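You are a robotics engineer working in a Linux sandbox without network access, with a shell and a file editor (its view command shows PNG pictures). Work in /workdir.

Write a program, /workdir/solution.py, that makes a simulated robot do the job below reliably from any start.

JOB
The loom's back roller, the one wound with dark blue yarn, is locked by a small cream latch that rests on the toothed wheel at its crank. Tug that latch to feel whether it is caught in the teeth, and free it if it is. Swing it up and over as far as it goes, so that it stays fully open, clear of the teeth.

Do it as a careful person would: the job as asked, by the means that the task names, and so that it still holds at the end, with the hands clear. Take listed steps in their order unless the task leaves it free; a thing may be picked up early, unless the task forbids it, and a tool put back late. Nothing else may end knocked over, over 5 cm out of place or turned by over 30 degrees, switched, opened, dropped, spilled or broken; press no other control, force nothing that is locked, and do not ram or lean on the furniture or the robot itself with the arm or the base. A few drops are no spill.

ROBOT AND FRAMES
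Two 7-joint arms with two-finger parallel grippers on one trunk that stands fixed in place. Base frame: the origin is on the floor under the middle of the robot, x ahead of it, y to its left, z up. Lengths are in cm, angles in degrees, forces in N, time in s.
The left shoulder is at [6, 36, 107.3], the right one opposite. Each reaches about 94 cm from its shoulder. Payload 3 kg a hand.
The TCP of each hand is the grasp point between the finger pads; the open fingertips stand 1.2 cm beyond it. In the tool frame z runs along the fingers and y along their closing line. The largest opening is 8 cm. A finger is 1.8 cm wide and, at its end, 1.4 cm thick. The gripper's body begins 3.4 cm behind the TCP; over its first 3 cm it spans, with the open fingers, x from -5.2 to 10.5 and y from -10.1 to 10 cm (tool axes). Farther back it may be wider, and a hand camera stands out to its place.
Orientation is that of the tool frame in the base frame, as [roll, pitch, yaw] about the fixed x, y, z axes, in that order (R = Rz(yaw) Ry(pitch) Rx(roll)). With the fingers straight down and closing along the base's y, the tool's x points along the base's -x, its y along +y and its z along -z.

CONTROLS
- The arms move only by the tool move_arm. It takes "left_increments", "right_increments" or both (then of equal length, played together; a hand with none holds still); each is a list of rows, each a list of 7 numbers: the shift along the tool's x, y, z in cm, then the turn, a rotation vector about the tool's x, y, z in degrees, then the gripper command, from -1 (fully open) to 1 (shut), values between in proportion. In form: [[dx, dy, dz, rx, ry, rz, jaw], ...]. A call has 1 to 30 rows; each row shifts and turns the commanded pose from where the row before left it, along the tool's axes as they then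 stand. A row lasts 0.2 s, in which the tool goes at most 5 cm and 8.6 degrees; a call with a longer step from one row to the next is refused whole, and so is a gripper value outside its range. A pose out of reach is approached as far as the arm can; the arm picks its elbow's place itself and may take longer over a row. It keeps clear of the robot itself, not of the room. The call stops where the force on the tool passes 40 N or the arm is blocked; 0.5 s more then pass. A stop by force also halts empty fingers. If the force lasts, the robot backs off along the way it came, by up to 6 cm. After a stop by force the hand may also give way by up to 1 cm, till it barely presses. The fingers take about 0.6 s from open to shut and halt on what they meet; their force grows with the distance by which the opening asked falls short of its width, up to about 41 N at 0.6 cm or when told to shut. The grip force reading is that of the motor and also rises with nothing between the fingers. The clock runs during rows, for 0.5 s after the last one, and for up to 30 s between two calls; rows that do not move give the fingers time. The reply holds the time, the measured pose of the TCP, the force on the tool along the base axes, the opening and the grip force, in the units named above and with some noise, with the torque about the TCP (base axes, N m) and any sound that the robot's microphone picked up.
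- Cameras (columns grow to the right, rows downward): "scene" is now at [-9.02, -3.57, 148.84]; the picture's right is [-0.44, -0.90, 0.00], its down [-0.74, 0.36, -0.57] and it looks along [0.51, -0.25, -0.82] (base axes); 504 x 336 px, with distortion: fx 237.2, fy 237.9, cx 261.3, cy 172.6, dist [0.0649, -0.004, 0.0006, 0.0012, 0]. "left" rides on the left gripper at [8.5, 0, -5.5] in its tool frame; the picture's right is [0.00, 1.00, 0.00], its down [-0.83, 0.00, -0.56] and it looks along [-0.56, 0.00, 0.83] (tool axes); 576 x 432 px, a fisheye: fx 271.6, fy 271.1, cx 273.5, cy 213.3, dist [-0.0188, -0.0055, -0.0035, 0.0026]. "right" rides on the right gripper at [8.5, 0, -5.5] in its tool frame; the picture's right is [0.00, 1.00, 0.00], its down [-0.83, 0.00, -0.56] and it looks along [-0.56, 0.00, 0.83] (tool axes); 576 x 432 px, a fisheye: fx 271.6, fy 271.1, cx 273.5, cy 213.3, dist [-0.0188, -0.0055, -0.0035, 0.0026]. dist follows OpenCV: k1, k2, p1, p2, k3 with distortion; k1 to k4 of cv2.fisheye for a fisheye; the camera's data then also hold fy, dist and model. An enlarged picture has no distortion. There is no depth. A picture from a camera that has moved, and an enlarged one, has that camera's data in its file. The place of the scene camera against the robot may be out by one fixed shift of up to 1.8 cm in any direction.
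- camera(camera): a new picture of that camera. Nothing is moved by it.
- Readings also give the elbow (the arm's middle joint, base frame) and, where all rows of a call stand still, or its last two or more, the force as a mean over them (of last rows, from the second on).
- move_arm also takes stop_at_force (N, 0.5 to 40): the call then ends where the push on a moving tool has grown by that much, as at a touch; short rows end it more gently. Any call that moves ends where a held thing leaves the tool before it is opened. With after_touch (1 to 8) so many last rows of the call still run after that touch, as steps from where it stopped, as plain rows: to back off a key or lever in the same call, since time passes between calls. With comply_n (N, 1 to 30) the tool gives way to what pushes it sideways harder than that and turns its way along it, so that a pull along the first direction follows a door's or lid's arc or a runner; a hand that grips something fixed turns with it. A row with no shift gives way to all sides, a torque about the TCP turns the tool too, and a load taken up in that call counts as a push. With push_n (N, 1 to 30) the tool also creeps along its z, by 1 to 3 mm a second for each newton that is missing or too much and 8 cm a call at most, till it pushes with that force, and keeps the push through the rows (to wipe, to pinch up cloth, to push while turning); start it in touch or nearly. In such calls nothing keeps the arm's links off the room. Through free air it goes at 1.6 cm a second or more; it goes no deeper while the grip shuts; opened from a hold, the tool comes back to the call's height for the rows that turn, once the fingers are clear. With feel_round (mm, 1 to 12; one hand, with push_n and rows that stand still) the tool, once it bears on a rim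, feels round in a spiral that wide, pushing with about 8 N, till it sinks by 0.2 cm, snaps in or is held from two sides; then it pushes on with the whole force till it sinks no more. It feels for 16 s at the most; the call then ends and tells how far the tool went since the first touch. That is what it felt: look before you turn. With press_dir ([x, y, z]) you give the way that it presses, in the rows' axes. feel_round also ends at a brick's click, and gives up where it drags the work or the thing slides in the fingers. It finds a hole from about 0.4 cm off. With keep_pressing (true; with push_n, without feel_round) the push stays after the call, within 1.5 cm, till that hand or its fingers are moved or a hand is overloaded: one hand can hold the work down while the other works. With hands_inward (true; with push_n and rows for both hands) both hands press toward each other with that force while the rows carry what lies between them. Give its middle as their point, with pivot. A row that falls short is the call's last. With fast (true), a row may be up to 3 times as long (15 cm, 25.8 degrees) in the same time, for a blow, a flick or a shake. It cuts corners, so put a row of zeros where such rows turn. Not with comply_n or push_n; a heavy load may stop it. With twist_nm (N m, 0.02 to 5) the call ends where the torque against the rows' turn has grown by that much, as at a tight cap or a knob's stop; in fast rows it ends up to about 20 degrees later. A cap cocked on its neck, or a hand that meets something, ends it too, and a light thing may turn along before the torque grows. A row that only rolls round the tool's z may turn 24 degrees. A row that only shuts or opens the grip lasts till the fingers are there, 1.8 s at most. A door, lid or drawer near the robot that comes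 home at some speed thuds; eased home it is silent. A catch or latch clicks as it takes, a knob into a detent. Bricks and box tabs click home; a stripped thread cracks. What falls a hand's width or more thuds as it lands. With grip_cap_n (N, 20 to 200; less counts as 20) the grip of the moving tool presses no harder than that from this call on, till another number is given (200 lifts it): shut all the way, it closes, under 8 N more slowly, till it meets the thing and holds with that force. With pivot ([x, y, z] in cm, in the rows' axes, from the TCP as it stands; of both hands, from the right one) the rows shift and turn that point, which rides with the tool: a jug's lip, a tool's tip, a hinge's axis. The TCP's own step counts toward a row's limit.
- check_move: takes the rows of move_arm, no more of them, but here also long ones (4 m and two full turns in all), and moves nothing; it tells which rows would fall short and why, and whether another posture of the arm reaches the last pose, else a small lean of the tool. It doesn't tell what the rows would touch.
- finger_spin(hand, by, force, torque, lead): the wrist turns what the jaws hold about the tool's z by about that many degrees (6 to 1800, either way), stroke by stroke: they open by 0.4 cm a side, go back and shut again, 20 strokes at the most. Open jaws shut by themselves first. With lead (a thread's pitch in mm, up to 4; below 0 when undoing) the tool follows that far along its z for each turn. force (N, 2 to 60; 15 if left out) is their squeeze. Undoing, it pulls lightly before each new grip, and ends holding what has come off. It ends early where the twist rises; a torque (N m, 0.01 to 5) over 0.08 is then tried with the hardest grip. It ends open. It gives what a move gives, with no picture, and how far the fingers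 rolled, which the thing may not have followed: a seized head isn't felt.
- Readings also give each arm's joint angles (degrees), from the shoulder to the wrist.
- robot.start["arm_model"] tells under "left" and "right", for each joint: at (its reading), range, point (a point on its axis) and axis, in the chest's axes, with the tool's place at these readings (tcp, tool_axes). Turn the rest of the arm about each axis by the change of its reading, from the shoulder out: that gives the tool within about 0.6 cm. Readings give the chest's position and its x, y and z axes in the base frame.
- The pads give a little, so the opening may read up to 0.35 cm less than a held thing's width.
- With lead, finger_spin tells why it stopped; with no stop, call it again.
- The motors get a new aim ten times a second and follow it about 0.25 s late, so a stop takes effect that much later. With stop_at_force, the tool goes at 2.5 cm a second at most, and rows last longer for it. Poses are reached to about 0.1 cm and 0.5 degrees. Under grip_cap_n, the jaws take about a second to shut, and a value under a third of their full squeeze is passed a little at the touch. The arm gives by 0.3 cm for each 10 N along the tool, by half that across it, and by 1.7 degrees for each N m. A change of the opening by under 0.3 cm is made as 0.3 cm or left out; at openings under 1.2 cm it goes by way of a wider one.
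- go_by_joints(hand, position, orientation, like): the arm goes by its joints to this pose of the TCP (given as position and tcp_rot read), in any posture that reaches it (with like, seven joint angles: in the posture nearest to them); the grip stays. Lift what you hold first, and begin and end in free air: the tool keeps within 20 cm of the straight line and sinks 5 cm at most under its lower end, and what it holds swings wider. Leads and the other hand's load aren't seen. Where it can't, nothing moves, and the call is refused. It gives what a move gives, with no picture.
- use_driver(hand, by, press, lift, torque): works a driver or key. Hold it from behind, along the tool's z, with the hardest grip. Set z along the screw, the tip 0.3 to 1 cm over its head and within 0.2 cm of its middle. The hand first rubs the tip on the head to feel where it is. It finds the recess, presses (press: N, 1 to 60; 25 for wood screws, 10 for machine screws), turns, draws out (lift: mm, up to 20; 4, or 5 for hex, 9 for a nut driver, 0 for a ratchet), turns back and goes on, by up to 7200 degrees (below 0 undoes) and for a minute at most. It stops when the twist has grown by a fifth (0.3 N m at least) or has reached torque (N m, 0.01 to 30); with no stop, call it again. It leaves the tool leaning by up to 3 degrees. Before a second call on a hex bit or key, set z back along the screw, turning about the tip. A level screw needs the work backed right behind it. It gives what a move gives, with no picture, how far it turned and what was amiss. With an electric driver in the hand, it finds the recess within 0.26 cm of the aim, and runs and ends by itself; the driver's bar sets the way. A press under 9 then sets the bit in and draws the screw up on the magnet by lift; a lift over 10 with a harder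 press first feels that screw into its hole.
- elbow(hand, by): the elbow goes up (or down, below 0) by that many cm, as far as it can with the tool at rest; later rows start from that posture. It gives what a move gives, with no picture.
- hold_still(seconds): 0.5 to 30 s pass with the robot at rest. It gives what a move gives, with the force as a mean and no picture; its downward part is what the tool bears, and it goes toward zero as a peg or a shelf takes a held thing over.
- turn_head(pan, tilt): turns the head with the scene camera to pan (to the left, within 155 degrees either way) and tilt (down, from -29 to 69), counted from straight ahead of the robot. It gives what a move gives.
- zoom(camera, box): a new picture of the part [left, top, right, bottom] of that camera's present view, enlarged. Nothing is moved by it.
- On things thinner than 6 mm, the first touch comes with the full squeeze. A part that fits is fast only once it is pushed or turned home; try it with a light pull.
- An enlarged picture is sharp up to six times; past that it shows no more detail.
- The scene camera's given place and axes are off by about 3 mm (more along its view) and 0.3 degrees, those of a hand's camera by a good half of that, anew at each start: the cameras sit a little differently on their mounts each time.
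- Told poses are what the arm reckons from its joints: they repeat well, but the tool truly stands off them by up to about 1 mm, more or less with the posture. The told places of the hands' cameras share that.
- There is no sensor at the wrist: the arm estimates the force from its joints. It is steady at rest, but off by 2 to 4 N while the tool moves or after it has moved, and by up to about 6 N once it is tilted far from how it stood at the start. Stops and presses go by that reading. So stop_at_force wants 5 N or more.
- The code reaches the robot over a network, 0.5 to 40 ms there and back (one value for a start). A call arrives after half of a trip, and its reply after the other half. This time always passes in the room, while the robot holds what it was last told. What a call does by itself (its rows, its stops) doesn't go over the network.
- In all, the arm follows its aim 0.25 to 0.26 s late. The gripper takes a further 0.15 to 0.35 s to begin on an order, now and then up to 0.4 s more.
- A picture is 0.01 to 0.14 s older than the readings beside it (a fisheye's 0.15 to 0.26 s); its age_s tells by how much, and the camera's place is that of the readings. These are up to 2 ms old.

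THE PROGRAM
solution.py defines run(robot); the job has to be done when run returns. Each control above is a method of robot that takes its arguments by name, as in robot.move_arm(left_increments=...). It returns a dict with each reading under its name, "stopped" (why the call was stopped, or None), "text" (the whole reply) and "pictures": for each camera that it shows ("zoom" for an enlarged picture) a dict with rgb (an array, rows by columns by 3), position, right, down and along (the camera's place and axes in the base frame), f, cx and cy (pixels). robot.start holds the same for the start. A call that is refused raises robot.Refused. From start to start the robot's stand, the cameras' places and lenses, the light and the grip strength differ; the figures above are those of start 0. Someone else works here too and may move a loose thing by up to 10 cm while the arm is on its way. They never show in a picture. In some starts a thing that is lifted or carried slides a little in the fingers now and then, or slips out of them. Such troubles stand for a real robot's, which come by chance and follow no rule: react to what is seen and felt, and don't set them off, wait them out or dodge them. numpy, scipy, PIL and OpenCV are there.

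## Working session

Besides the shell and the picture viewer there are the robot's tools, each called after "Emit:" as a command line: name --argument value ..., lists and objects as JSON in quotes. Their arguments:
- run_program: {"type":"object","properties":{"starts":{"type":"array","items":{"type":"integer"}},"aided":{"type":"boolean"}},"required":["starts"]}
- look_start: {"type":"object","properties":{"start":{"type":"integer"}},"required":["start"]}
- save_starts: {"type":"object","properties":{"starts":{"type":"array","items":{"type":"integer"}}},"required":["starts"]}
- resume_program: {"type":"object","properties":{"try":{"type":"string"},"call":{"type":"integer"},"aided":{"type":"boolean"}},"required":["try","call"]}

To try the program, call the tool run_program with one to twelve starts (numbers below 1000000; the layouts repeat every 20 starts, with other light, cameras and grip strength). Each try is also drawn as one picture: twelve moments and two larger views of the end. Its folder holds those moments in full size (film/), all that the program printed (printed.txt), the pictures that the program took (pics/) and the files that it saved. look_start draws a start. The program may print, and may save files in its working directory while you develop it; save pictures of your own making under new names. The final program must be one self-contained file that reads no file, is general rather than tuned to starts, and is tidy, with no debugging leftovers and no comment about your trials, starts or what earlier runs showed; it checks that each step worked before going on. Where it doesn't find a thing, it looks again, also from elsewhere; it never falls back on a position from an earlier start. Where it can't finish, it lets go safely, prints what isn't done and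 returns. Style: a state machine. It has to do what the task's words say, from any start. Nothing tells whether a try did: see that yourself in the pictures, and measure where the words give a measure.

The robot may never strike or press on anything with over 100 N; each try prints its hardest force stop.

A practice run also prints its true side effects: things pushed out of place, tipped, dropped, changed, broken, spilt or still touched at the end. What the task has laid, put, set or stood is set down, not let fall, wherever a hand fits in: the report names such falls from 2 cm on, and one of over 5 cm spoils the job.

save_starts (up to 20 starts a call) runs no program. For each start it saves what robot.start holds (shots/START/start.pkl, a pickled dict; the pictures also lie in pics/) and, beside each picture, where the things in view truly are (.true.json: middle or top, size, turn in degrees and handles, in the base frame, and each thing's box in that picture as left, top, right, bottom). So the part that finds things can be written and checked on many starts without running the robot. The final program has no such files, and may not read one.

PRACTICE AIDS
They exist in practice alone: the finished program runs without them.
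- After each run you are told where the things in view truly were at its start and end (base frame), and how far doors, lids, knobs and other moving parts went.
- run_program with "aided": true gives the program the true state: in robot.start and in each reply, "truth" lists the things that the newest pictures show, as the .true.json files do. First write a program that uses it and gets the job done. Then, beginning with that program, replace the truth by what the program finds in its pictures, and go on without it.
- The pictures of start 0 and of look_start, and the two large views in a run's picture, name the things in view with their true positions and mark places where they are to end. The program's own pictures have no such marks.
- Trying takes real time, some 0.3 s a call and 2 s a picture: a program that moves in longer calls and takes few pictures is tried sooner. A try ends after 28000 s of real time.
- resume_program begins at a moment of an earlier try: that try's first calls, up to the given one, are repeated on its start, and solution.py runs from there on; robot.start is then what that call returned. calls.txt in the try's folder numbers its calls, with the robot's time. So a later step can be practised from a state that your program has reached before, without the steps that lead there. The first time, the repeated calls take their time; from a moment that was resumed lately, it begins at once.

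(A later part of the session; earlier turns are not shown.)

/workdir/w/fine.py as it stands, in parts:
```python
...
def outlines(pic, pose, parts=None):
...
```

View /workdir/w/a.png

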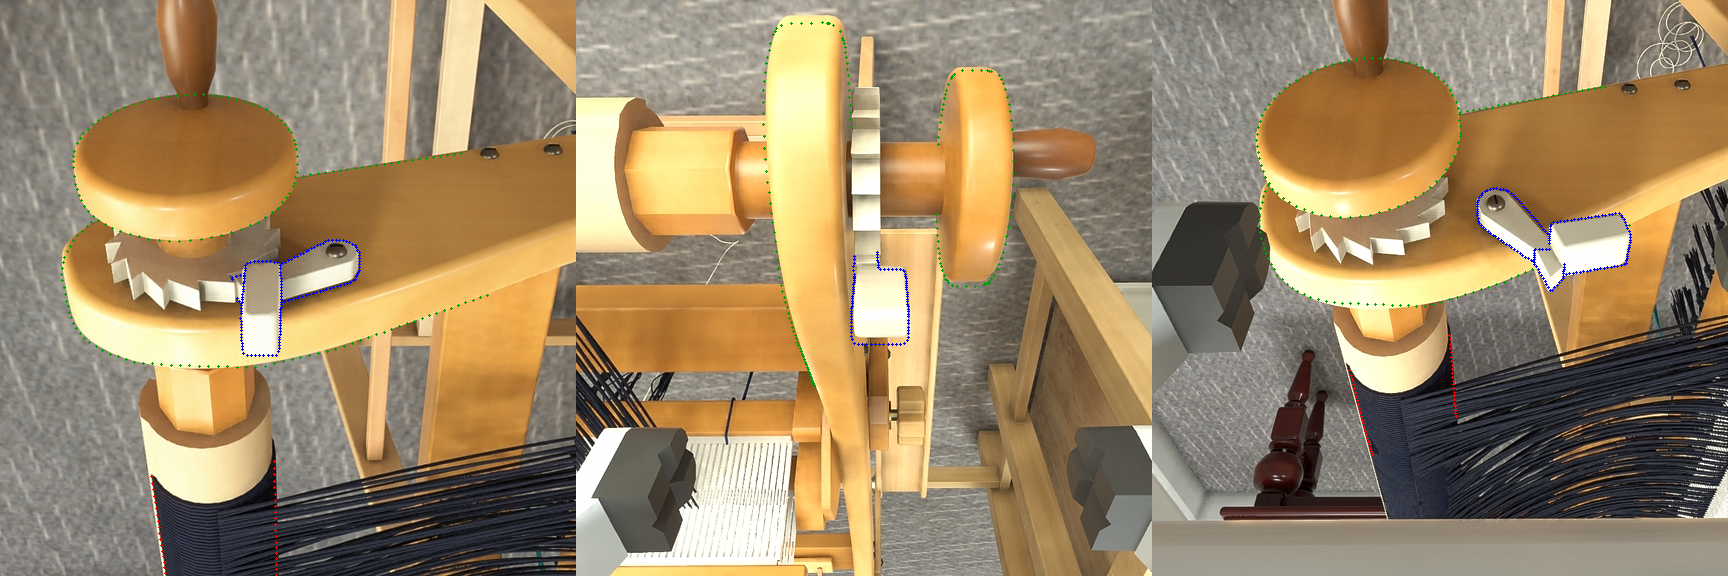

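```bash
cd /workdir; cat > solution.py <<'EOF'
"""Open the latch (pawl) of a loom's back roller.

The loom's frame has its origin on the latch's hinge: x runs along the hinge toward
the crank, y toward the back of the loom, z up. A latch pose is (x, y, z, yaw, angle):
that frame in the robot's base frame, and how far the latch is turned open about x.
Lengths are in cm, angles in degrees, forces in N.
"""
import cv2
import numpy as np
from scipy.ndimage import map_coordinates
from scipy.spatial import ConvexHull
from scipy.spatial.transform import Rotation

UP = np.array([0.0, 0.0, 1.0])
AXLE = (4.65, -0.78)                    # the roller's axis (y, z)
PINCH = np.array([0.45, 2.28, 3.45])    # where the pads hold the thumb tab of the shut latch
PAD = 0.6                               # that spot lies so far beyond the TCP
TAB_WIDTH = 1.55
FULLY_OPEN = 100.0
WIDE, AJAR, SHUT = -1.0, 0.2, 1.0       # gripper commands


# ---------------------------------------------------------------- geometry

def turn(axis, degrees):
    return Rotation.from_euler(axis, degrees, degrees=True).as_matrix()


def ring(centre, radius, n=24):
    t = np.linspace(0, 2 * np.pi, n, endpoint=False)
    return np.asarray(centre) + radius * np.column_stack([np.cos(t), np.sin(t)])


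def drawn_out(outline, xs):
    return np.array([[x, y, z] for x in xs for y, z in outline], float)


def to_base(pose, points):
    return np.asarray(points, float) @ turn("z", pose[3]).T + pose[:3]


def placed(poses, points):
    """Loom-frame points in the base frame, for each row of poses."""
    return points @ turn("z", poses[:, 3:4]).transpose(0, 2, 1) + poses[:, None, :3]


def fingers_down(camera_yaw):
    """The upright tool's axes, with its camera standing out toward this heading."""
    return turn("z", camera_yaw) @ np.diag([1.0, -1.0, -1.0])


def rows_along(start, way, jaw, step=3.0, twist=7.0):
    """Rows for move_arm that lead from one (position, axes) through those of the way."""
    rows = []
    position, axes = start
    for goal, goal_axes in way:
        spin = Rotation.from_matrix(axes.T @ goal_axes).as_rotvec(degrees=True)
        n = int(max(np.linalg.norm(goal - position) / step, np.linalg.norm(spin) / twist)) + 1
        for _ in range(n):
            rows.append([*(axes.T @ (goal - position) / n).tolist(), *(spin / n).tolist(), jaw])
            axes = axes @ Rotation.from_rotvec(spin / n, degrees=True).as_matrix()
        position = goal
    return rows


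# ---------------------------------------------------------------- pictures

def project(pic, points):
    """Pixels of base-frame points; those behind the camera land outside the picture."""
    d = points - pic["position"]
    x, y, z = d @ pic["right"], d @ pic["down"], d @ pic["along"]
    if pic.get("model") == "fisheye":
        r = np.hypot(x, y) + 1e-9
        t = np.arctan2(r, z)
        gain = t * np.polyval([*pic["dist"][::-1], 1], t * t) / r
    else:
        gain = 1 / np.maximum(z, 1e-3)
        if pic.get("model") == "radial":
            r2 = np.minimum((x * x + y * y) * gain * gain, 4)
            gain = gain * (1 + pic["dist"][0] * r2 + pic["dist"][1] * r2 * r2)
    pixels = np.stack([pic["f"] * x * gain + pic["cx"],
                       pic.get("fy", pic["f"]) * y * gain + pic["cy"]], -1)
    return np.where((z > 1)[..., None], pixels, -1e3)


def look_up(image, pic, points, outside=0.0):
    pixels = project(pic, points)
    return map_coordinates(image, [pixels[..., 1], pixels[..., 0]], order=1, cval=outside)


def ramp(value, low, high):
    return np.clip((value - low) / (high - low), 0, 1)


def colour_masks(pic):
    """How much each pixel looks like wood and like dark blue, against the picture's own greys."""
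    rgb = cv2.GaussianBlur(pic["rgb"].astype(np.float32), (0, 0), 0.8) + 4
    warmth, light = np.log(rgb[..., 0] / rgb[..., 2]), rgb.mean(-1)
    grey = (light > 60) & (light < 235) & (np.abs(warmth) < 0.45)
    cast, level = (np.median(warmth[grey]), np.median(light[grey])) if grey.any() else (0, 128)
    wood = ramp(warmth - cast, 0.2, 0.5) * ramp(light / level, 0.3, 0.6)
    blue = ramp(cast - warmth, 0.05, 0.22) * ramp(-light / level, -0.8, -0.55) * ramp(light, 10, 16)
    return wood, blue


def shades(pic, blur):
    """For each colour, an image that is higher on things of that colour than beside them."""
    rgb = np.log(cv2.GaussianBlur(pic["rgb"].astype(np.float32), (0, 0), blur) + 12)
    warmth = rgb[..., 0] - rgb[..., 2]
    return {"wood": warmth, "cream": -warmth, "blue": -0.5 * rgb[..., 0]}


def search(score, poses, spread, rounds, keep, brood=12):
    """The best pose and its score, from ever finer scatter round the best of the given poses."""
    rng = np.random.default_rng(0)
    for k in range(rounds):
        scores = np.concatenate([score(poses[i:i + 1000]) for i in range(0, len(poses), 1000)])
        best = poses[np.argsort(-scores)[:keep]]
        scatter = rng.normal(size=(keep * brood, len(spread))) * spread * 0.72 ** k
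        poses = np.vstack([best, best.repeat(keep * brood // len(best), 0) + scatter])
    return best[0], scores.max()


# ---------------------------------------------------------------- the loom from afar

YARN = drawn_out([(4.2, -0.6), (4.2, 0.8)], [-11.5, -13, -16, -22, -30, -38, -46, -54, -59])
BARE = drawn_out([AXLE, (4.6, 0.8)], [-9.5, -8, -62.5, -64])
WOOD = np.vstack([
    drawn_out(ring(AXLE, 2.5, 6), [3.3]),
    drawn_out([AXLE], [-6, -4, 1.5]),
    drawn_out([(7.8, -1.2), (4.6, 1.6), (0, 0.5), (-5, -2.2), (-5, -6), (-10, -5), (-16, -8)], [-1.6]),
])


def find_loom(pics):
    """A rough latch pose, from the long blue roller with the crank and side frame at its end."""
    masks = [colour_masks(pic) for pic in pics]

    def score(poses):
        yarn, bare, wood = (placed(poses, points) for points in (YARN, BARE, WOOD))
        total = 0
        for pic, (is_wood, is_blue) in zip(pics, masks):
            wound = look_up(is_blue, pic, yarn).mean(1) - 0.5 * look_up(is_blue, pic, bare).mean(1)
            total += np.sqrt(np.maximum(wound, 0) + 0.02) * look_up(is_wood, pic, wood).mean(1)
        return total / len(pics)

    grid = np.mgrid[20:115:1.5, -80:80:1.5, 55:100:1.5].reshape(3, -1).T
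    votes = sum(look_up(is_blue, pic, grid) for pic, (_, is_blue) in zip(pics, masks))
    seeds = grid[np.argsort(-votes)[:2000]]
    poses = np.vstack([np.pad(seeds - turn("z", yaw) @ [-15, *AXLE], ((0, 0), (0, 2))) + [0, 0, 0, yaw, 0]
                       for yaw in range(0, 360, 10)])
    return search(score, poses, [2, 2, 1.5, 5, 0], rounds=9, keep=150)


# ---------------------------------------------------------------- the latch from close by

class Part:
    """A convex piece of the loom: a y-z outline drawn out along x and grown by a rounded rim."""

    def __init__(self, colour, outline, x_span, rim=0.0):
        ball = np.array([v for v in np.ndindex(3, 3, 3) if v != (1, 1, 1)]) - 1.0
        ball *= rim / np.linalg.norm(ball, axis=1, keepdims=True)
        hull = ConvexHull((drawn_out(outline, x_span)[:, None] + ball).reshape(-1, 3))
        self.colour = colour
        self.swings = colour == "cream"
        self.corners = hull.points[hull.vertices]
        self.faces = np.unique(hull.equations.round(6), axis=0)

    def hides(self, eye, points, angle):
        """Which of the points lie behind this part."""
        axes = turn("x", angle * self.swings)
        height = self.faces[:, :3] @ (eye @ axes) + self.faces[:, 3]
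        slope = (points - eye) @ axes @ self.faces[:, :3].T
        t = -height / np.where(slope == 0, 1e-9, slope)
        enter, leave = np.where(slope < 0, t, 0).max(1), np.where(slope >= 0, t, 1).min(1)
        return enter < np.minimum(leave, 0.995)

    def outline(self, eye, angle):
        """Points on this part's silhouette, and the outward direction at each."""
        corners = self.corners @ turn("x", angle * self.swings).T
        middle, rays = corners.mean(0), corners - eye
        across = np.linalg.svd([middle - eye])[2][1:]
        loop = corners[ConvexHull(rays @ across.T / (rays @ (middle - eye))[:, None]).vertices]
        loop = np.vstack([loop, loop[:1]])
        sides = np.diff(loop, axis=0)
        ends = np.r_[0, np.linalg.norm(sides, axis=1).cumsum()]
        at = np.arange(0.05, ends[-1], 0.12 if self.swings else 0.35)
        points = np.column_stack([np.interp(at, ends, c) for c in loop.T])
        out = np.cross(sides[np.searchsorted(ends, at) - 1], points - eye)
        out *= np.sign(((points - middle) * out).sum(1, keepdims=True))
        return points, out / np.linalg.norm(out, axis=1, keepdims=True)


LATCH = [
    Part("cream", [(1.9, 1.62), (2.66, 1.62), (2.66, 3.84), (1.9, 3.84)], (-0.2, 1.08), 0.15),  # tab
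    Part("cream", [*ring((0, 0), 0.7, 10), (2.11, 0.91), (2.3, 1.8), (1.74, 1.5)], (-0.37, 0.37)),  # lever
    Part("cream", [(2.11, 0.91), (3.26, 1.23), (2.9, 1.72), (2.3, 1.8)], (-0.37, 0.37)),  # nose
]
LOOM = [
    Part("wood", ring(AXLE, 3.05), (2.96, 3.67), 0.35),  # crank disc
    Part("wood", [*ring((5.58, -1.45), 3.33), (2.5, 1.99), (0, 1.12), (-6, -1.94), (-6, -8.13), (4, -5.19)],
         (-2.25, -1.05), 0.35),  # side frame
    Part("blue", ring(AXLE, 2.42), (-20, -10.6)),  # yarn
    Part(None, ring(AXLE, 2.42), (-10.6, -7.6)),  # bare end of the roller
    Part(None, ring(AXLE, 1.0), (-7.6, 3)),  # axle
    Part(None, ring(AXLE, 2.7), (-0.37, 0.37)),  # toothed wheel
]


def edge_score(views, pose, parts, gap):
    """A function that rates poses near this one by the colour step across the parts' outlines."""
    edges = []
    for pic, shade in views:
        eye = (pic["position"] - pose[:3]) @ turn("z", pose[3])
        for part in (p for p in parts if p.colour):
            points, out = part.outline(eye, pose[4])
            seen = (points[:, 0] > -19.5) & (points[:, 1] > -5.5)  # short of the model's cut ends
            for other in LATCH + LOOM:
                if other is not part:
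                    seen &= ~other.hides(eye, points, pose[4])
            pairs = np.vstack([(points - gap * out)[seen], (points + gap * out)[seen]])
            edges.append((pic, shade[part.colour], part.swings, pairs))
    count = max(1, sum(len(pairs) for *_, pairs in edges) // 2)

    def score(poses):
        total = 0
        swing = turn("x", poses[:, 4:5] - pose[4]).transpose(0, 2, 1)
        for pic, image, swings, pairs in edges:
            values = look_up(image, pic, placed(poses, pairs @ swing if swings else pairs), np.nan)
            inside, outside = np.split(values, 2, axis=1)
            total += np.tanh(np.nan_to_num(inside - outside) / 0.5).sum(1)
        return total / count

    return score


def fit_latch(pics, guess):
    """The latch pose that suits these close pictures best, and how plainly the latch shows."""
    soft, sharp = ([(pic, shades(pic, blur)) for pic in pics] for blur in (4.0, 1.5))
    pose, _ = search(edge_score(soft, guess, LOOM, 0.5), guess[None], [1.2, 1.2, 1.2, 2, 0], rounds=8, keep=60)
    swung = [np.r_[pose[:4], angle] for angle in range(0, 111, 5)]
    pose = max(swung, key=lambda p: edge_score(soft, p, LATCH, 0.25)(p[None])[0])
    for views, gap, spread in ((soft, 0.2, 0.25), (sharp, 0.08, 0.08)):
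        score = edge_score(views, pose, LATCH + LOOM, gap)
        pose, _ = search(score, pose[None], spread * np.array([1, 1, 1, 5, 15]), rounds=9, keep=15)
    return pose, min(edge_score(sharp, pose, parts, 0.12)(pose[None])[0] for parts in (LATCH, LOOM))
EOF
cat > w/t4.py <<'EOF'
import sys,time,pickle; sys.path.insert(0,'/workdir')
from solution import *
def load(s,n):
    p=pickle.load(open(f'/workdir/runs/008_start{s}/{n}z.pkl','rb')); p['pose']=np.array([*p['piv'],135,p['now'][0]]); return p
rng=np.random.default_rng(1)
for names,sp in (('far',1.3),('side back',0.3),('far side hover',0.3),('side2',0.2),('back2 side2',0.2)):
    print(names)
    for s in [18,19,20,21,23,31,36,44]:
        P=[load(s,n) for n in names.split()]; T=P[0]['pose']
        g=T+rng.normal(size=5)*[sp,sp,sp,1.5*sp,0]; g[4]=0
        t=time.time(); p,q=fit_latch(P,g)
        print(' ',s,np.round((p[:3]-T[:3])@turn('z',135),2),np.round(p[3:]-T[3:],1),round(q,2),round(time.time()-t,1),'init',np.linalg.norm(g[:3]-T[:3]).round(1))
EOF
python3 w/t4.py
```

```text
far
  18 [-0.61  0.19 -0.32] [-0.1 -0.7] 0.45 0.4 init 1.2
  19 [-0.95 -0.36 -1.36] [-0.8 42.6] 0.19 0.4 init 1.2
  20 [-0.8   0.13 -1.13] [-0.8 45.3] 0.15 0.4 init 1.2
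  21 [-0.08 -0.01 -0.36] [ 0.1 -0.5] 0.49 0.5 init 0.9
  23 [-0.47  0.24 -0.45] [-0.6 26.6] 0.21 0.4 init 1.7
  31 [-0.29  0.32 -0.56] [-0.1 -1.1] 0.41 0.4 init 2.5
  36 [-0.07  0.15 -0.22] [-0.5 -1.3] 0.41 0.4 init 3.1
  44 [-0.1  -0.13  0.23] [ 0.5 -0.3] 0.43 0.4 init 2.4
side back
  18 [-0.13  0.16  0.2 ] [0.4 0. ] 0.27 0.7 init 0.4
  19 [ 0.15 -0.23  0.02] [ 0.3 -2.3] 0.28 0.7 init 0.2
  20 [-0.04  0.2   0.3 ] [ 0.2 -0.2] 0.25 0.8 init 0.3
  21 [-0.05  0.17 -0.07] [-0. -0.] 0.35 0.8 init 0.4
  23 [-0.35  0.28 -0.24] [-0.6  2.3] 0.24 0.8 init 0.3
  31 [-0.25  0.29 -0.37] [0.2 0.7] 0.29 0.7 init 0.3
  36 [0.05 0.18 0.01] [0.3 0.2] 0.31 0.7 init 0.4
  44 [0.02 0.02 0.27] [ 0.3 -0.2] 0.31 0.8 init 0.5
far side hover
  18 [-0.29  0.19  0.08] [ 0.3 -0. ] 0.34 1.1 init 0.5
  19 [ 0.02 -0.28 -0.05] [ 0.2 -1.7] 0.31 1.0 init 0.3
  20 [-0.07  0.14  0.11] [ 0.4 -0.5] 0.29 1.0 init 0.3
  21 [-0.08  0.03 -0.25] [0.3 1. ] 0.36 1.1 init 0.7
  23 [-0.28  0.37 -0.06] [0.3 0.2] 0.3 1.0 init 0.3
  31 [-0.04  0.31 -0.19] [0.3 0.5] 0.34 1.1 init 0.5
  36 [-0.06  0.19 -0.12] [0.  0.2] 0.33 1.1 init 0.2
  44 [-0.03 -0.07  0.25] [ 0.4 -0.4] 0.34 1.2 init 0.3
side2
  18 [-0.26  0.19 -0.23] [ 0.1 -0.7] 0.44 0.5 init 0.7
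  19 [-0.5  -0.12 -0.98] [-0.  85.9] 0.16 0.4 init 0.3
  20 [-0.16  0.16 -0.01] [ 0.3 -0.1] 0.44 0.5 init 0.2
  21 [-0.03  0.14 -0.14] [ 0.1 -0.9] 0.49 0.4 init 0.3
  23 [-0.17  0.43 -0.18] [-0.3 -1.3] 0.38 0.4 init 0.4
  31 [-0.21  0.15 -0.52] [-0.1 67.8] 0.28 0.4 init 0.1
  36 [ 0.08  0.1  -0.26] [ 0.  -0.9] 0.39 0.4 init 0.3
  44 [0.06 0.08 0.23] [ 0.4 -0.7] 0.43 0.4 init 0.4
back2 side2
  18 [-0.14  0.18 -0.09] [ 0.4 -0.5] 0.31 0.7 init 0.2
  19 [ 0.16 -0.22 -0.31] [ 0.5 -0.4] 0.3 0.7 init 0.4
  20 [-0.04  0.14  0.12] [ 0.5 -0.2] 0.3 0.8 init 0.0
  21 [-0.05  0.1  -0.13] [ 0.1 -1.2] 0.37 0.8 init 0.3
  23 [-0.2   0.45 -0.15] [-0.  -0.6] 0.26 0.8 init 0.2
  31 [-0.13  0.22 -0.35] [0.5 0.8] 0.32 0.7 init 0.3
  36 [-0.08  0.04 -0.35] [-0.3 -1.5] 0.29 0.8 init 0.3
  44 [0.1  0.09 0.25] [ 0.5 -0.5] 0.33 0.8 init 0.4
```

```bash
cd /workdir; python3 - <<'EOF'
s=open('solution.py').read()
i=s.index('def fit_latch')
s=s[:i]+'''def fit_latch(pics, guess):
    """The latch pose that suits these close pictures best, and how plainly the best of them shows it."""
    soft, sharp = ([(pic, shades(pic, blur)) for pic in pics] for blur in (4.0, 1.5))

    def refine(views, pose, parts, gap, spread, rounds, keep):
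        return search(edge_score(views, pose, parts, gap), pose[None], spread, rounds, keep)

    pose, _ = refine(soft, guess, LOOM, 0.5, [1.2, 1.2, 1.2, 2, 0], 8, 60)
    pose, _ = refine(soft, pose, LOOM, 0.2, [0.5, 0.5, 0.5, 1, 0], 8, 25)
    pose, _ = max((refine(soft, np.r_[pose[:4], angle], LATCH + LOOM, 0.2, [0.3, 0.3, 0.3, 0.5, 3], 6, 10)
                   for angle in range(0, 101, 10)), key=lambda fit: fit[1])
    pose, _ = refine(sharp, pose, LATCH + LOOM, 0.08, [0.1, 0.1, 0.1, 0.4, 1.5], 9, 15)
    plain = max(min(edge_score([view], pose, parts, 0.12)(pose[None])[0] for parts in (LATCH, LOOM))
                for view in sharp)
    return pose, plain


# ---------------------------------------------------------------- the job

class Job:
    """The state machine: each state is a method that returns the next one, or None at the end."""

    def __init__(self, robot):
        self.robot = robot
        self.reading = robot.start
        self.hand = None                # the working hand
        self.spare_hands = []
        self.jaw = {"left": WIDE, "right": WIDE}
        self.pose = None                # the latch, as last seen
        self.lean = 0.0                 # how far the hand leans back over the whole swing
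        self.aim = self.aim_polar = self.start_polar = self.rest_force = None
        self.surveys = self.grasps = 0
        self.undone = "the latch was not found"

    # ------------------------------------------------------------ moving

    def tcp(self, hand=None):
        hand = hand or self.hand
        return np.array(self.reading[hand + "_position"], float), turn("xyz", self.reading[hand + "_tcp_rot"])

    def play(self, rows, hand=None, **options):
        """Run these rows and let the hand settle; False if they were stopped."""
        hand = hand or self.hand
        rows = rows + [[0, 0, 0, 0, 0, 0, self.jaw[hand]]] * 2
        for i in range(0, len(rows), 30):
            self.reading = self.robot.move_arm(**{hand + "_increments": rows[i:i + 30]}, **options)
            if self.reading["stopped"]:
                return False
        return True

    def travel(self, goal, axes, hand=None):
        """Go up, across and down to a pose; False if the hand did not get there."""
        hand = hand or self.hand
        start = self.tcp(hand)
        top = max(start[0][2], goal[2])
        way = [(np.r_[start[0][:2], top], start[1]), (np.r_[goal[:2], top], axes), (goal, axes)]
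        self.play(rows_along(start, way, self.jaw[hand]), hand)
        return not self.reading["stopped"] and np.linalg.norm(self.tcp(hand)[0] - goal) < 1

    def set_jaw(self, jaw, **options):
        self.jaw[self.hand] = jaw
        self.play([[0, 0, 0, 0, 0, 0, jaw]] * 3, **options)

    def park(self, hand):
        self.jaw[hand] = WIDE
        self.travel(np.array([45, 36 * SIDE[hand], 106.0]), fingers_down(180), hand)

    def let_go(self):
        """Open the fingers a little, and draw them straight up off the latch."""
        self.set_jaw(AJAR)
        position, axes = self.tcp()
        self.play(rows_along((position, axes), [(position + 6 * UP, axes)], AJAR, step=1.0))

    # ------------------------------------------------------------ looking

    def picture(self, camera):
        return self.robot.camera(camera=camera)["pictures"][camera]

    def close_up(self, view):
        """An enlarged picture of the crank end from one of the views, or None if it can't be had."""
        place, heading = view
        self.jaw[self.hand] = WIDE
        if not self.travel(to_base(self.pose, place), fingers_down(self.pose[3] + heading)):
            return None
        pic = self.picture(self.hand)
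        middle = to_base(self.pose, [0, 1.5, 1])
        half = pic["f"] * np.arctan(8.5 / np.linalg.norm(middle - pic["position"]))
        size = pic["rgb"].shape[1::-1]
        centre = np.clip(project(pic, middle), half, np.subtract(size, half))
        box = [int(v) for v in (*(centre - half), *(centre + half))]
        return self.robot.zoom(camera=self.hand, box=box)["pictures"]["zoom"]

    def look_at_latch(self, views):
        """Update the latch's pose from these views; False if they don't show it."""
        pics = [pic for pic in map(self.close_up, views) if pic is not None]
        if len(pics) < len(views):
            return False
        pose, plain = fit_latch(pics, self.pose)
        if plain < PLAIN_LATCH:
            return False
        self.pose = pose
        return True

    # ------------------------------------------------------------ the tab's arc

    def on_arc(self, x, radius, bearing):
        """The tool's pose when the pads are at these polar coordinates round the hinge."""
        swung = np.clip((bearing - PINCH[2] - self.pose[4]) / FULLY_OPEN, 0, 1)
        axes = turn("z", self.pose[3]) @ turn("x", -self.lean * swung) @ fingers_down(90)
        return to_base(self.pose, turn("x", bearing) @ [x, radius, 0]) - PAD * axes[:, 2], axes

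    def polar(self):
        """The pads' measured polar coordinates round the hinge."""
        position, axes = self.tcp()
        x, y, z = (position + PAD * axes[:, 2] - self.pose[:3]) @ turn("z", self.pose[3])
        return np.array([x, np.hypot(y, z), np.degrees(np.arctan2(y, -z)) % 360 - 90])

    def swung(self):
        """The latch's angle, going by the hand."""
        return self.pose[4] + self.polar()[2] - self.start_polar[2]

    def lag(self):
        """How many degrees the latch holds the springy arm back from its aim."""
        return self.aim_polar[2] - self.polar()[2]

    def resistance(self):
        """The force with which the latch holds back against opening."""
        ahead = turn("z", self.pose[3]) @ turn("x", self.polar()[2]) @ UP
        return (self.rest_force - self.reading[self.hand + "_force"]) @ ahead

    def holds_tab(self):
        return abs(self.reading[self.hand + "_grip_width"] - TAB_WIDTH) < 0.35

    def pull(self, degrees):
        """Carry the tab round its hinge, giving way to its sideways push; False if the hold is lost."""
        pushed = (self.polar() - self.aim_polar)[:2]
        shift = np.r_[pushed - np.clip(pushed, -0.15, 0.15), degrees]
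        n = int(abs(degrees) / 3) + 1
        way = [self.on_arc(*(self.aim_polar + shift * (k + 1) / n)) for k in range(n)]
        rows = rows_along(self.aim, way, SHUT)
        self.aim, self.aim_polar = way[-1], self.aim_polar + shift
        return self.play(rows) and self.holds_tab()

    # ------------------------------------------------------------ states

    def survey(self):
        """Find the blue roller's crank end; after the first time, look from other places."""
        if self.surveys > len(LOOKOUTS):
            return self.leave
        if self.surveys:
            pan, heading, ahead = LOOKOUTS[self.surveys - 1]
            for hand, side in SIDE.items():
                self.jaw[hand] = WIDE
                self.travel(np.array([ahead, 24 * side, 108.0]), fingers_down(180 + heading), hand)
            self.robot.turn_head(pan=pan, tilt=45)
        self.surveys += 1
        self.pose, plain = find_loom([self.picture(camera) for camera in ("scene", "left", "right")])
        if plain < PLAIN_LOOM:
            return self.survey
        outside = to_base(self.pose, [18, 0, 0])
        self.spare_hands = sorted(SIDE, key=lambda hand: -SIDE[hand] * outside[1])
        return self.choose_hand

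    def choose_hand(self):
        """Take the next hand, the one on the crank's side first, and look from a safe height."""
        if not self.spare_hands:
            return self.survey
        self.hand = self.spare_hands.pop(0)
        self.park("right" if self.hand == "left" else "left")
        return self.inspect if self.look_at_latch([HIGH_VIEW]) else self.choose_hand

    def inspect(self):
        """Measure the latch from two sides: before each grasp, and as the proof that it stays open."""
        if not self.look_at_latch([SIDE_VIEW, BACK_VIEW]):
            return self.choose_hand
        print(f"The latch stands at {self.pose[4]:.0f} degrees.")
        if self.pose[4] > FULLY_OPEN - 4:
            self.undone = None
            return self.leave
        self.undone = "the latch is not fully open"
        return self.plan if self.grasps < 5 else self.leave

    def plan(self):
        """Find the least backward lean with which the arm reaches the whole swing, with some to spare."""
        bearings = PINCH[2] + np.linspace(self.pose[4], FULLY_OPEN + 5, 8)
        outward = self.pose[:3] - [6, 36 * SIDE[self.hand], self.pose[2]]
        spare = 0.5 * outward / np.linalg.norm(outward)
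        for self.lean in (0, 5, 10, 15):
            way = [(position + spare, axes) for position, axes in (self.on_arc(*PINCH[:2], b) for b in bearings)]
            rows = rows_along(self.tcp(), way, AJAR, step=50, twist=90)
            if "every row is in reach" in self.robot.check_move(**{self.hand + "_increments": rows})["text"]:
                return self.grasp
        self.undone = "the latch is out of reach"
        return self.choose_hand

    def grasp(self):
        """Come down astride the thumb tab and pinch it along the hinge, so that it can swivel in the pads."""
        self.grasps += 1
        goal, axes = self.on_arc(*PINCH[:2], PINCH[2] + self.pose[4])
        self.jaw[self.hand] = AJAR
        if not self.travel(goal + 3 * UP, axes):
            return self.release
        if not self.play(rows_along(self.tcp(), [(goal, axes)], AJAR, step=0.4), stop_at_force=7):
            if self.tcp()[0][2] > goal[2] + 0.6:
                return self.release
            self.play([[0, 0, -0.5, 0, 0, 0, AJAR]])    # a fingertip met the side frame
        self.aim, self.aim_polar = self.tcp(), self.polar()
        self.rest_force = np.array(self.reading[self.hand + "_force"])
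        self.set_jaw(SHUT, grip_cap_n=30)
        if not self.holds_tab():
            return self.release
        self.start_polar = self.polar()
        return self.tug if self.pose[4] < OUT_OF_TEETH else self.swing

    def tug(self):
        """A short, light pull: a caught latch holds the hand back, a loose one comes along."""
        if not self.pull(TUG):
            return self.release
        caught = self.lag() > TUG / 2 or self.resistance() > 7
        print(f"Tug: the latch gave {self.swung() - self.pose[4]:.0f} of {TUG} degrees at "
              f"{self.resistance():.0f} N, so it is {'caught' if caught else 'not caught'}.")
        return self.free if caught else self.swing

    def free(self):
        """Rock the latch in the teeth with a firm grip, tugging a little harder each time."""
        self.set_jaw(SHUT, grip_cap_n=200)
        for limit in (12, 18, FIRMEST):
            held = self.pull(-self.lag() - 3)
            while held and self.resistance() < limit and self.lag() < limit / STIFFNESS:
                if self.swung() > OUT_OF_TEETH:
                    print("The latch has come free of the teeth.")
                    return self.swing
                held = self.pull(3)
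            if not held:
                return self.release
        self.undone = "the latch is caught in the teeth and does not come free"
        self.pull(-self.lag())
        self.let_go()
        return self.leave

    def swing(self):
        """Carry the tab up and over, at last in small steps till the end stop holds the hand back."""
        lags = []
        while not lags or self.swung() < FULLY_OPEN - 14:
            if not self.pull(np.clip(FULLY_OPEN - 10 - self.swung(), 3, 12)):
                return self.release
            lags.append(self.lag())
            if self.resistance() > FIRMEST or lags[-1] > FIRMEST / STIFFNESS:
                self.pull(-self.lag())
                return self.release
        running = np.median(lags) if len(lags) > 1 else 0
        while self.lag() < running + 5 and self.swung() < FULLY_OPEN + 12:
            if not self.pull(3):
                return self.release
        self.pull(min(0, running + 2 - self.lag()))     # ease off, yet keep it on the stop
        return self.release

    def release(self):
        self.let_go()
        return self.inspect

    def leave(self):
        if self.hand:
            self.park(self.hand)
        return None


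def run(robot):
    job = Job(robot)
    state = job.survey
    try:
        while state:
            state = state()
    except robot.Refused as refusal:
        print("The robot refused a call:", refusal)
        if job.hand:
            job.let_go()
    print(f"Not done: {job.undone}." if job.undone else "Done: the latch stays fully open, and the hands are clear.")
'''
a=s.index('UP = np.array'); b=s.index('# ---------------------------------------------------------------- geometry')
s=s[:a]+'''UP = np.array([0.0, 0.0, 1.0])
SIDE = {"left": 1, "right": -1}
WIDE, AJAR, SHUT = -1.0, 0.2, 1.0       # gripper commands

AXLE = (4.65, -0.78)                    # the roller's axis (y, z)
PINCH = (0.45, 4.15, 56.7)              # the pads on the shut latch's tab: x, radius, bearing from y
PAD = 0.6                               # that spot of the pads lies so far beyond the TCP
TAB_WIDTH = 1.55
OUT_OF_TEETH = 12
FULLY_OPEN = 100

TUG = 9                                 # degrees
FIRMEST = 25                            # the hardest pull allowed on the latch
STIFFNESS = 1.45                        # the arm's pull for each degree that it is held back

# The TCP in the loom's frame, and the heading of the hand's camera from x.
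HIGH_VIEW, SIDE_VIEW, BACK_VIEW = ((9, 1, 17), 0), ((9, 0, 9), 0), ((3.5, 2, 11), 90)
# For looking again: the head's pan, the hands' heading and their distance ahead.
LOOKOUTS = [(0, 0, 48), (30, 35, 52), (-30, -35, 52), (0, 0, 64)]
# The least scores that count as having seen the thing.
PLAIN_LOOM, PLAIN_LATCH = 0.35, 0.28


'''+s[b:]
open('solution.py','w').write(s)
EOF
python3 w/t4.py
```

```text
far
  18 [-0.42  0.18 -0.05] [ 0.1 -0.6] 0.45 0.7 init 1.2
  19 [-0.27 -0.3  -0.31] [ 0.1 -1.6] 0.43 0.8 init 1.2
  20 [-0.15  0.12 -0.13] [0.2 0. ] 0.45 0.8 init 1.2
  21 [-0.06 -0.02 -0.35] [ 0.  -0.5] 0.5 0.9 init 0.9
  23 [-0.19  0.28  0.  ] [-0. -1.] 0.38 0.9 init 1.7
  31 [-0.19  0.35 -0.42] [ 0.1 -0.2] 0.4 0.9 init 2.5
  36 [ 0.03  0.18 -0.07] [-0.3 -0.9] 0.4 0.9 init 3.1
  44 [-0.07 -0.13  0.28] [ 0.4 -0.3] 0.43 0.9 init 2.4
side back
  18 [-0.12  0.16  0.22] [0.4 0.1] 0.42 1.5 init 0.4
  19 [ 0.14 -0.22 -0.  ] [ 0.3 -2.2] 0.34 1.4 init 0.2
  20 [-0.04  0.18  0.29] [ 0.2 -0.3] 0.38 1.6 init 0.3
  21 [-0.05  0.16 -0.07] [-0.  -0.3] 0.44 1.4 init 0.4
  23 [-0.22  0.43  0.01] [0.5 1.3] 0.35 1.4 init 0.3
  31 [-0.29  0.22 -0.43] [-0.2 -1. ] 0.39 1.3 init 0.3
  36 [0.05 0.17 0.01] [0.3 0.4] 0.37 1.5 init 0.4
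  44 [0.02 0.01 0.26] [ 0.3 -0.4] 0.39 1.4 init 0.5
far side hover
  18 [-0.3   0.18  0.08] [ 0.3 -0.1] 0.44 2.1 init 0.5
  19 [ 0.02 -0.28 -0.05] [ 0.2 -1.7] 0.39 2.1 init 0.3
  20 [-0.07  0.13  0.1 ] [ 0.4 -0.6] 0.42 2.1 init 0.3
  21 [-0.09  0.03 -0.25] [0.3 0.8] 0.46 2.2 init 0.7
  23 [-0.32  0.29 -0.17] [-0.2 -1.5] 0.39 2.1 init 0.3
  31 [-0.04  0.32 -0.2 ] [0.3 0.7] 0.38 1.9 init 0.5
  36 [-0.06  0.19 -0.13] [0.  0.1] 0.38 2.0 init 0.2
  44 [-0.03 -0.08  0.26] [ 0.4 -0.5] 0.4 2.0 init 0.3
side2
  18 [-0.22  0.19 -0.17] [ 0.2 -0.2] 0.45 0.8 init 0.7
  19 [-0.03 -0.18 -0.47] [ 0.5 -0.6] 0.43 0.7 init 0.3
  20 [-0.14  0.15  0.01] [ 0.3 -0.1] 0.45 0.7 init 0.2
  21 [-0.03  0.14 -0.14] [ 0.2 -0.8] 0.49 0.8 init 0.3
  23 [-0.07  0.46 -0.06] [ 0.  -0.4] 0.37 0.8 init 0.4
  31 [ 0.12  0.17 -0.16] [0.5 0.2] 0.41 0.7 init 0.1
  36 [ 0.27  0.13 -0.05] [ 0.4 -0.4] 0.4 0.7 init 0.3
  44 [0.08 0.1  0.26] [ 0.5 -0.3] 0.44 0.7 init 0.4
back2 side2
  18 [-0.14  0.19 -0.1 ] [ 0.4 -0.5] 0.45 1.3 init 0.2
  19 [ 0.16 -0.24 -0.29] [ 0.4 -0.6] 0.4 1.3 init 0.4
  20 [-0.04  0.15  0.12] [ 0.5 -0.1] 0.44 1.4 init 0.0
  21 [-0.05  0.1  -0.13] [ 0.1 -1.1] 0.49 1.3 init 0.3
  23 [-0.2   0.44 -0.16] [-0.1 -0.7] 0.36 1.3 init 0.2
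  31 [-0.18  0.15 -0.44] [ 0.  -0.8] 0.41 1.3 init 0.3
  36 [-0.08  0.06 -0.34] [-0.2 -1.4] 0.36 1.4 init 0.3
  44 [0.09 0.09 0.24] [ 0.4 -0.5] 0.43 1.4 init 0.4
```

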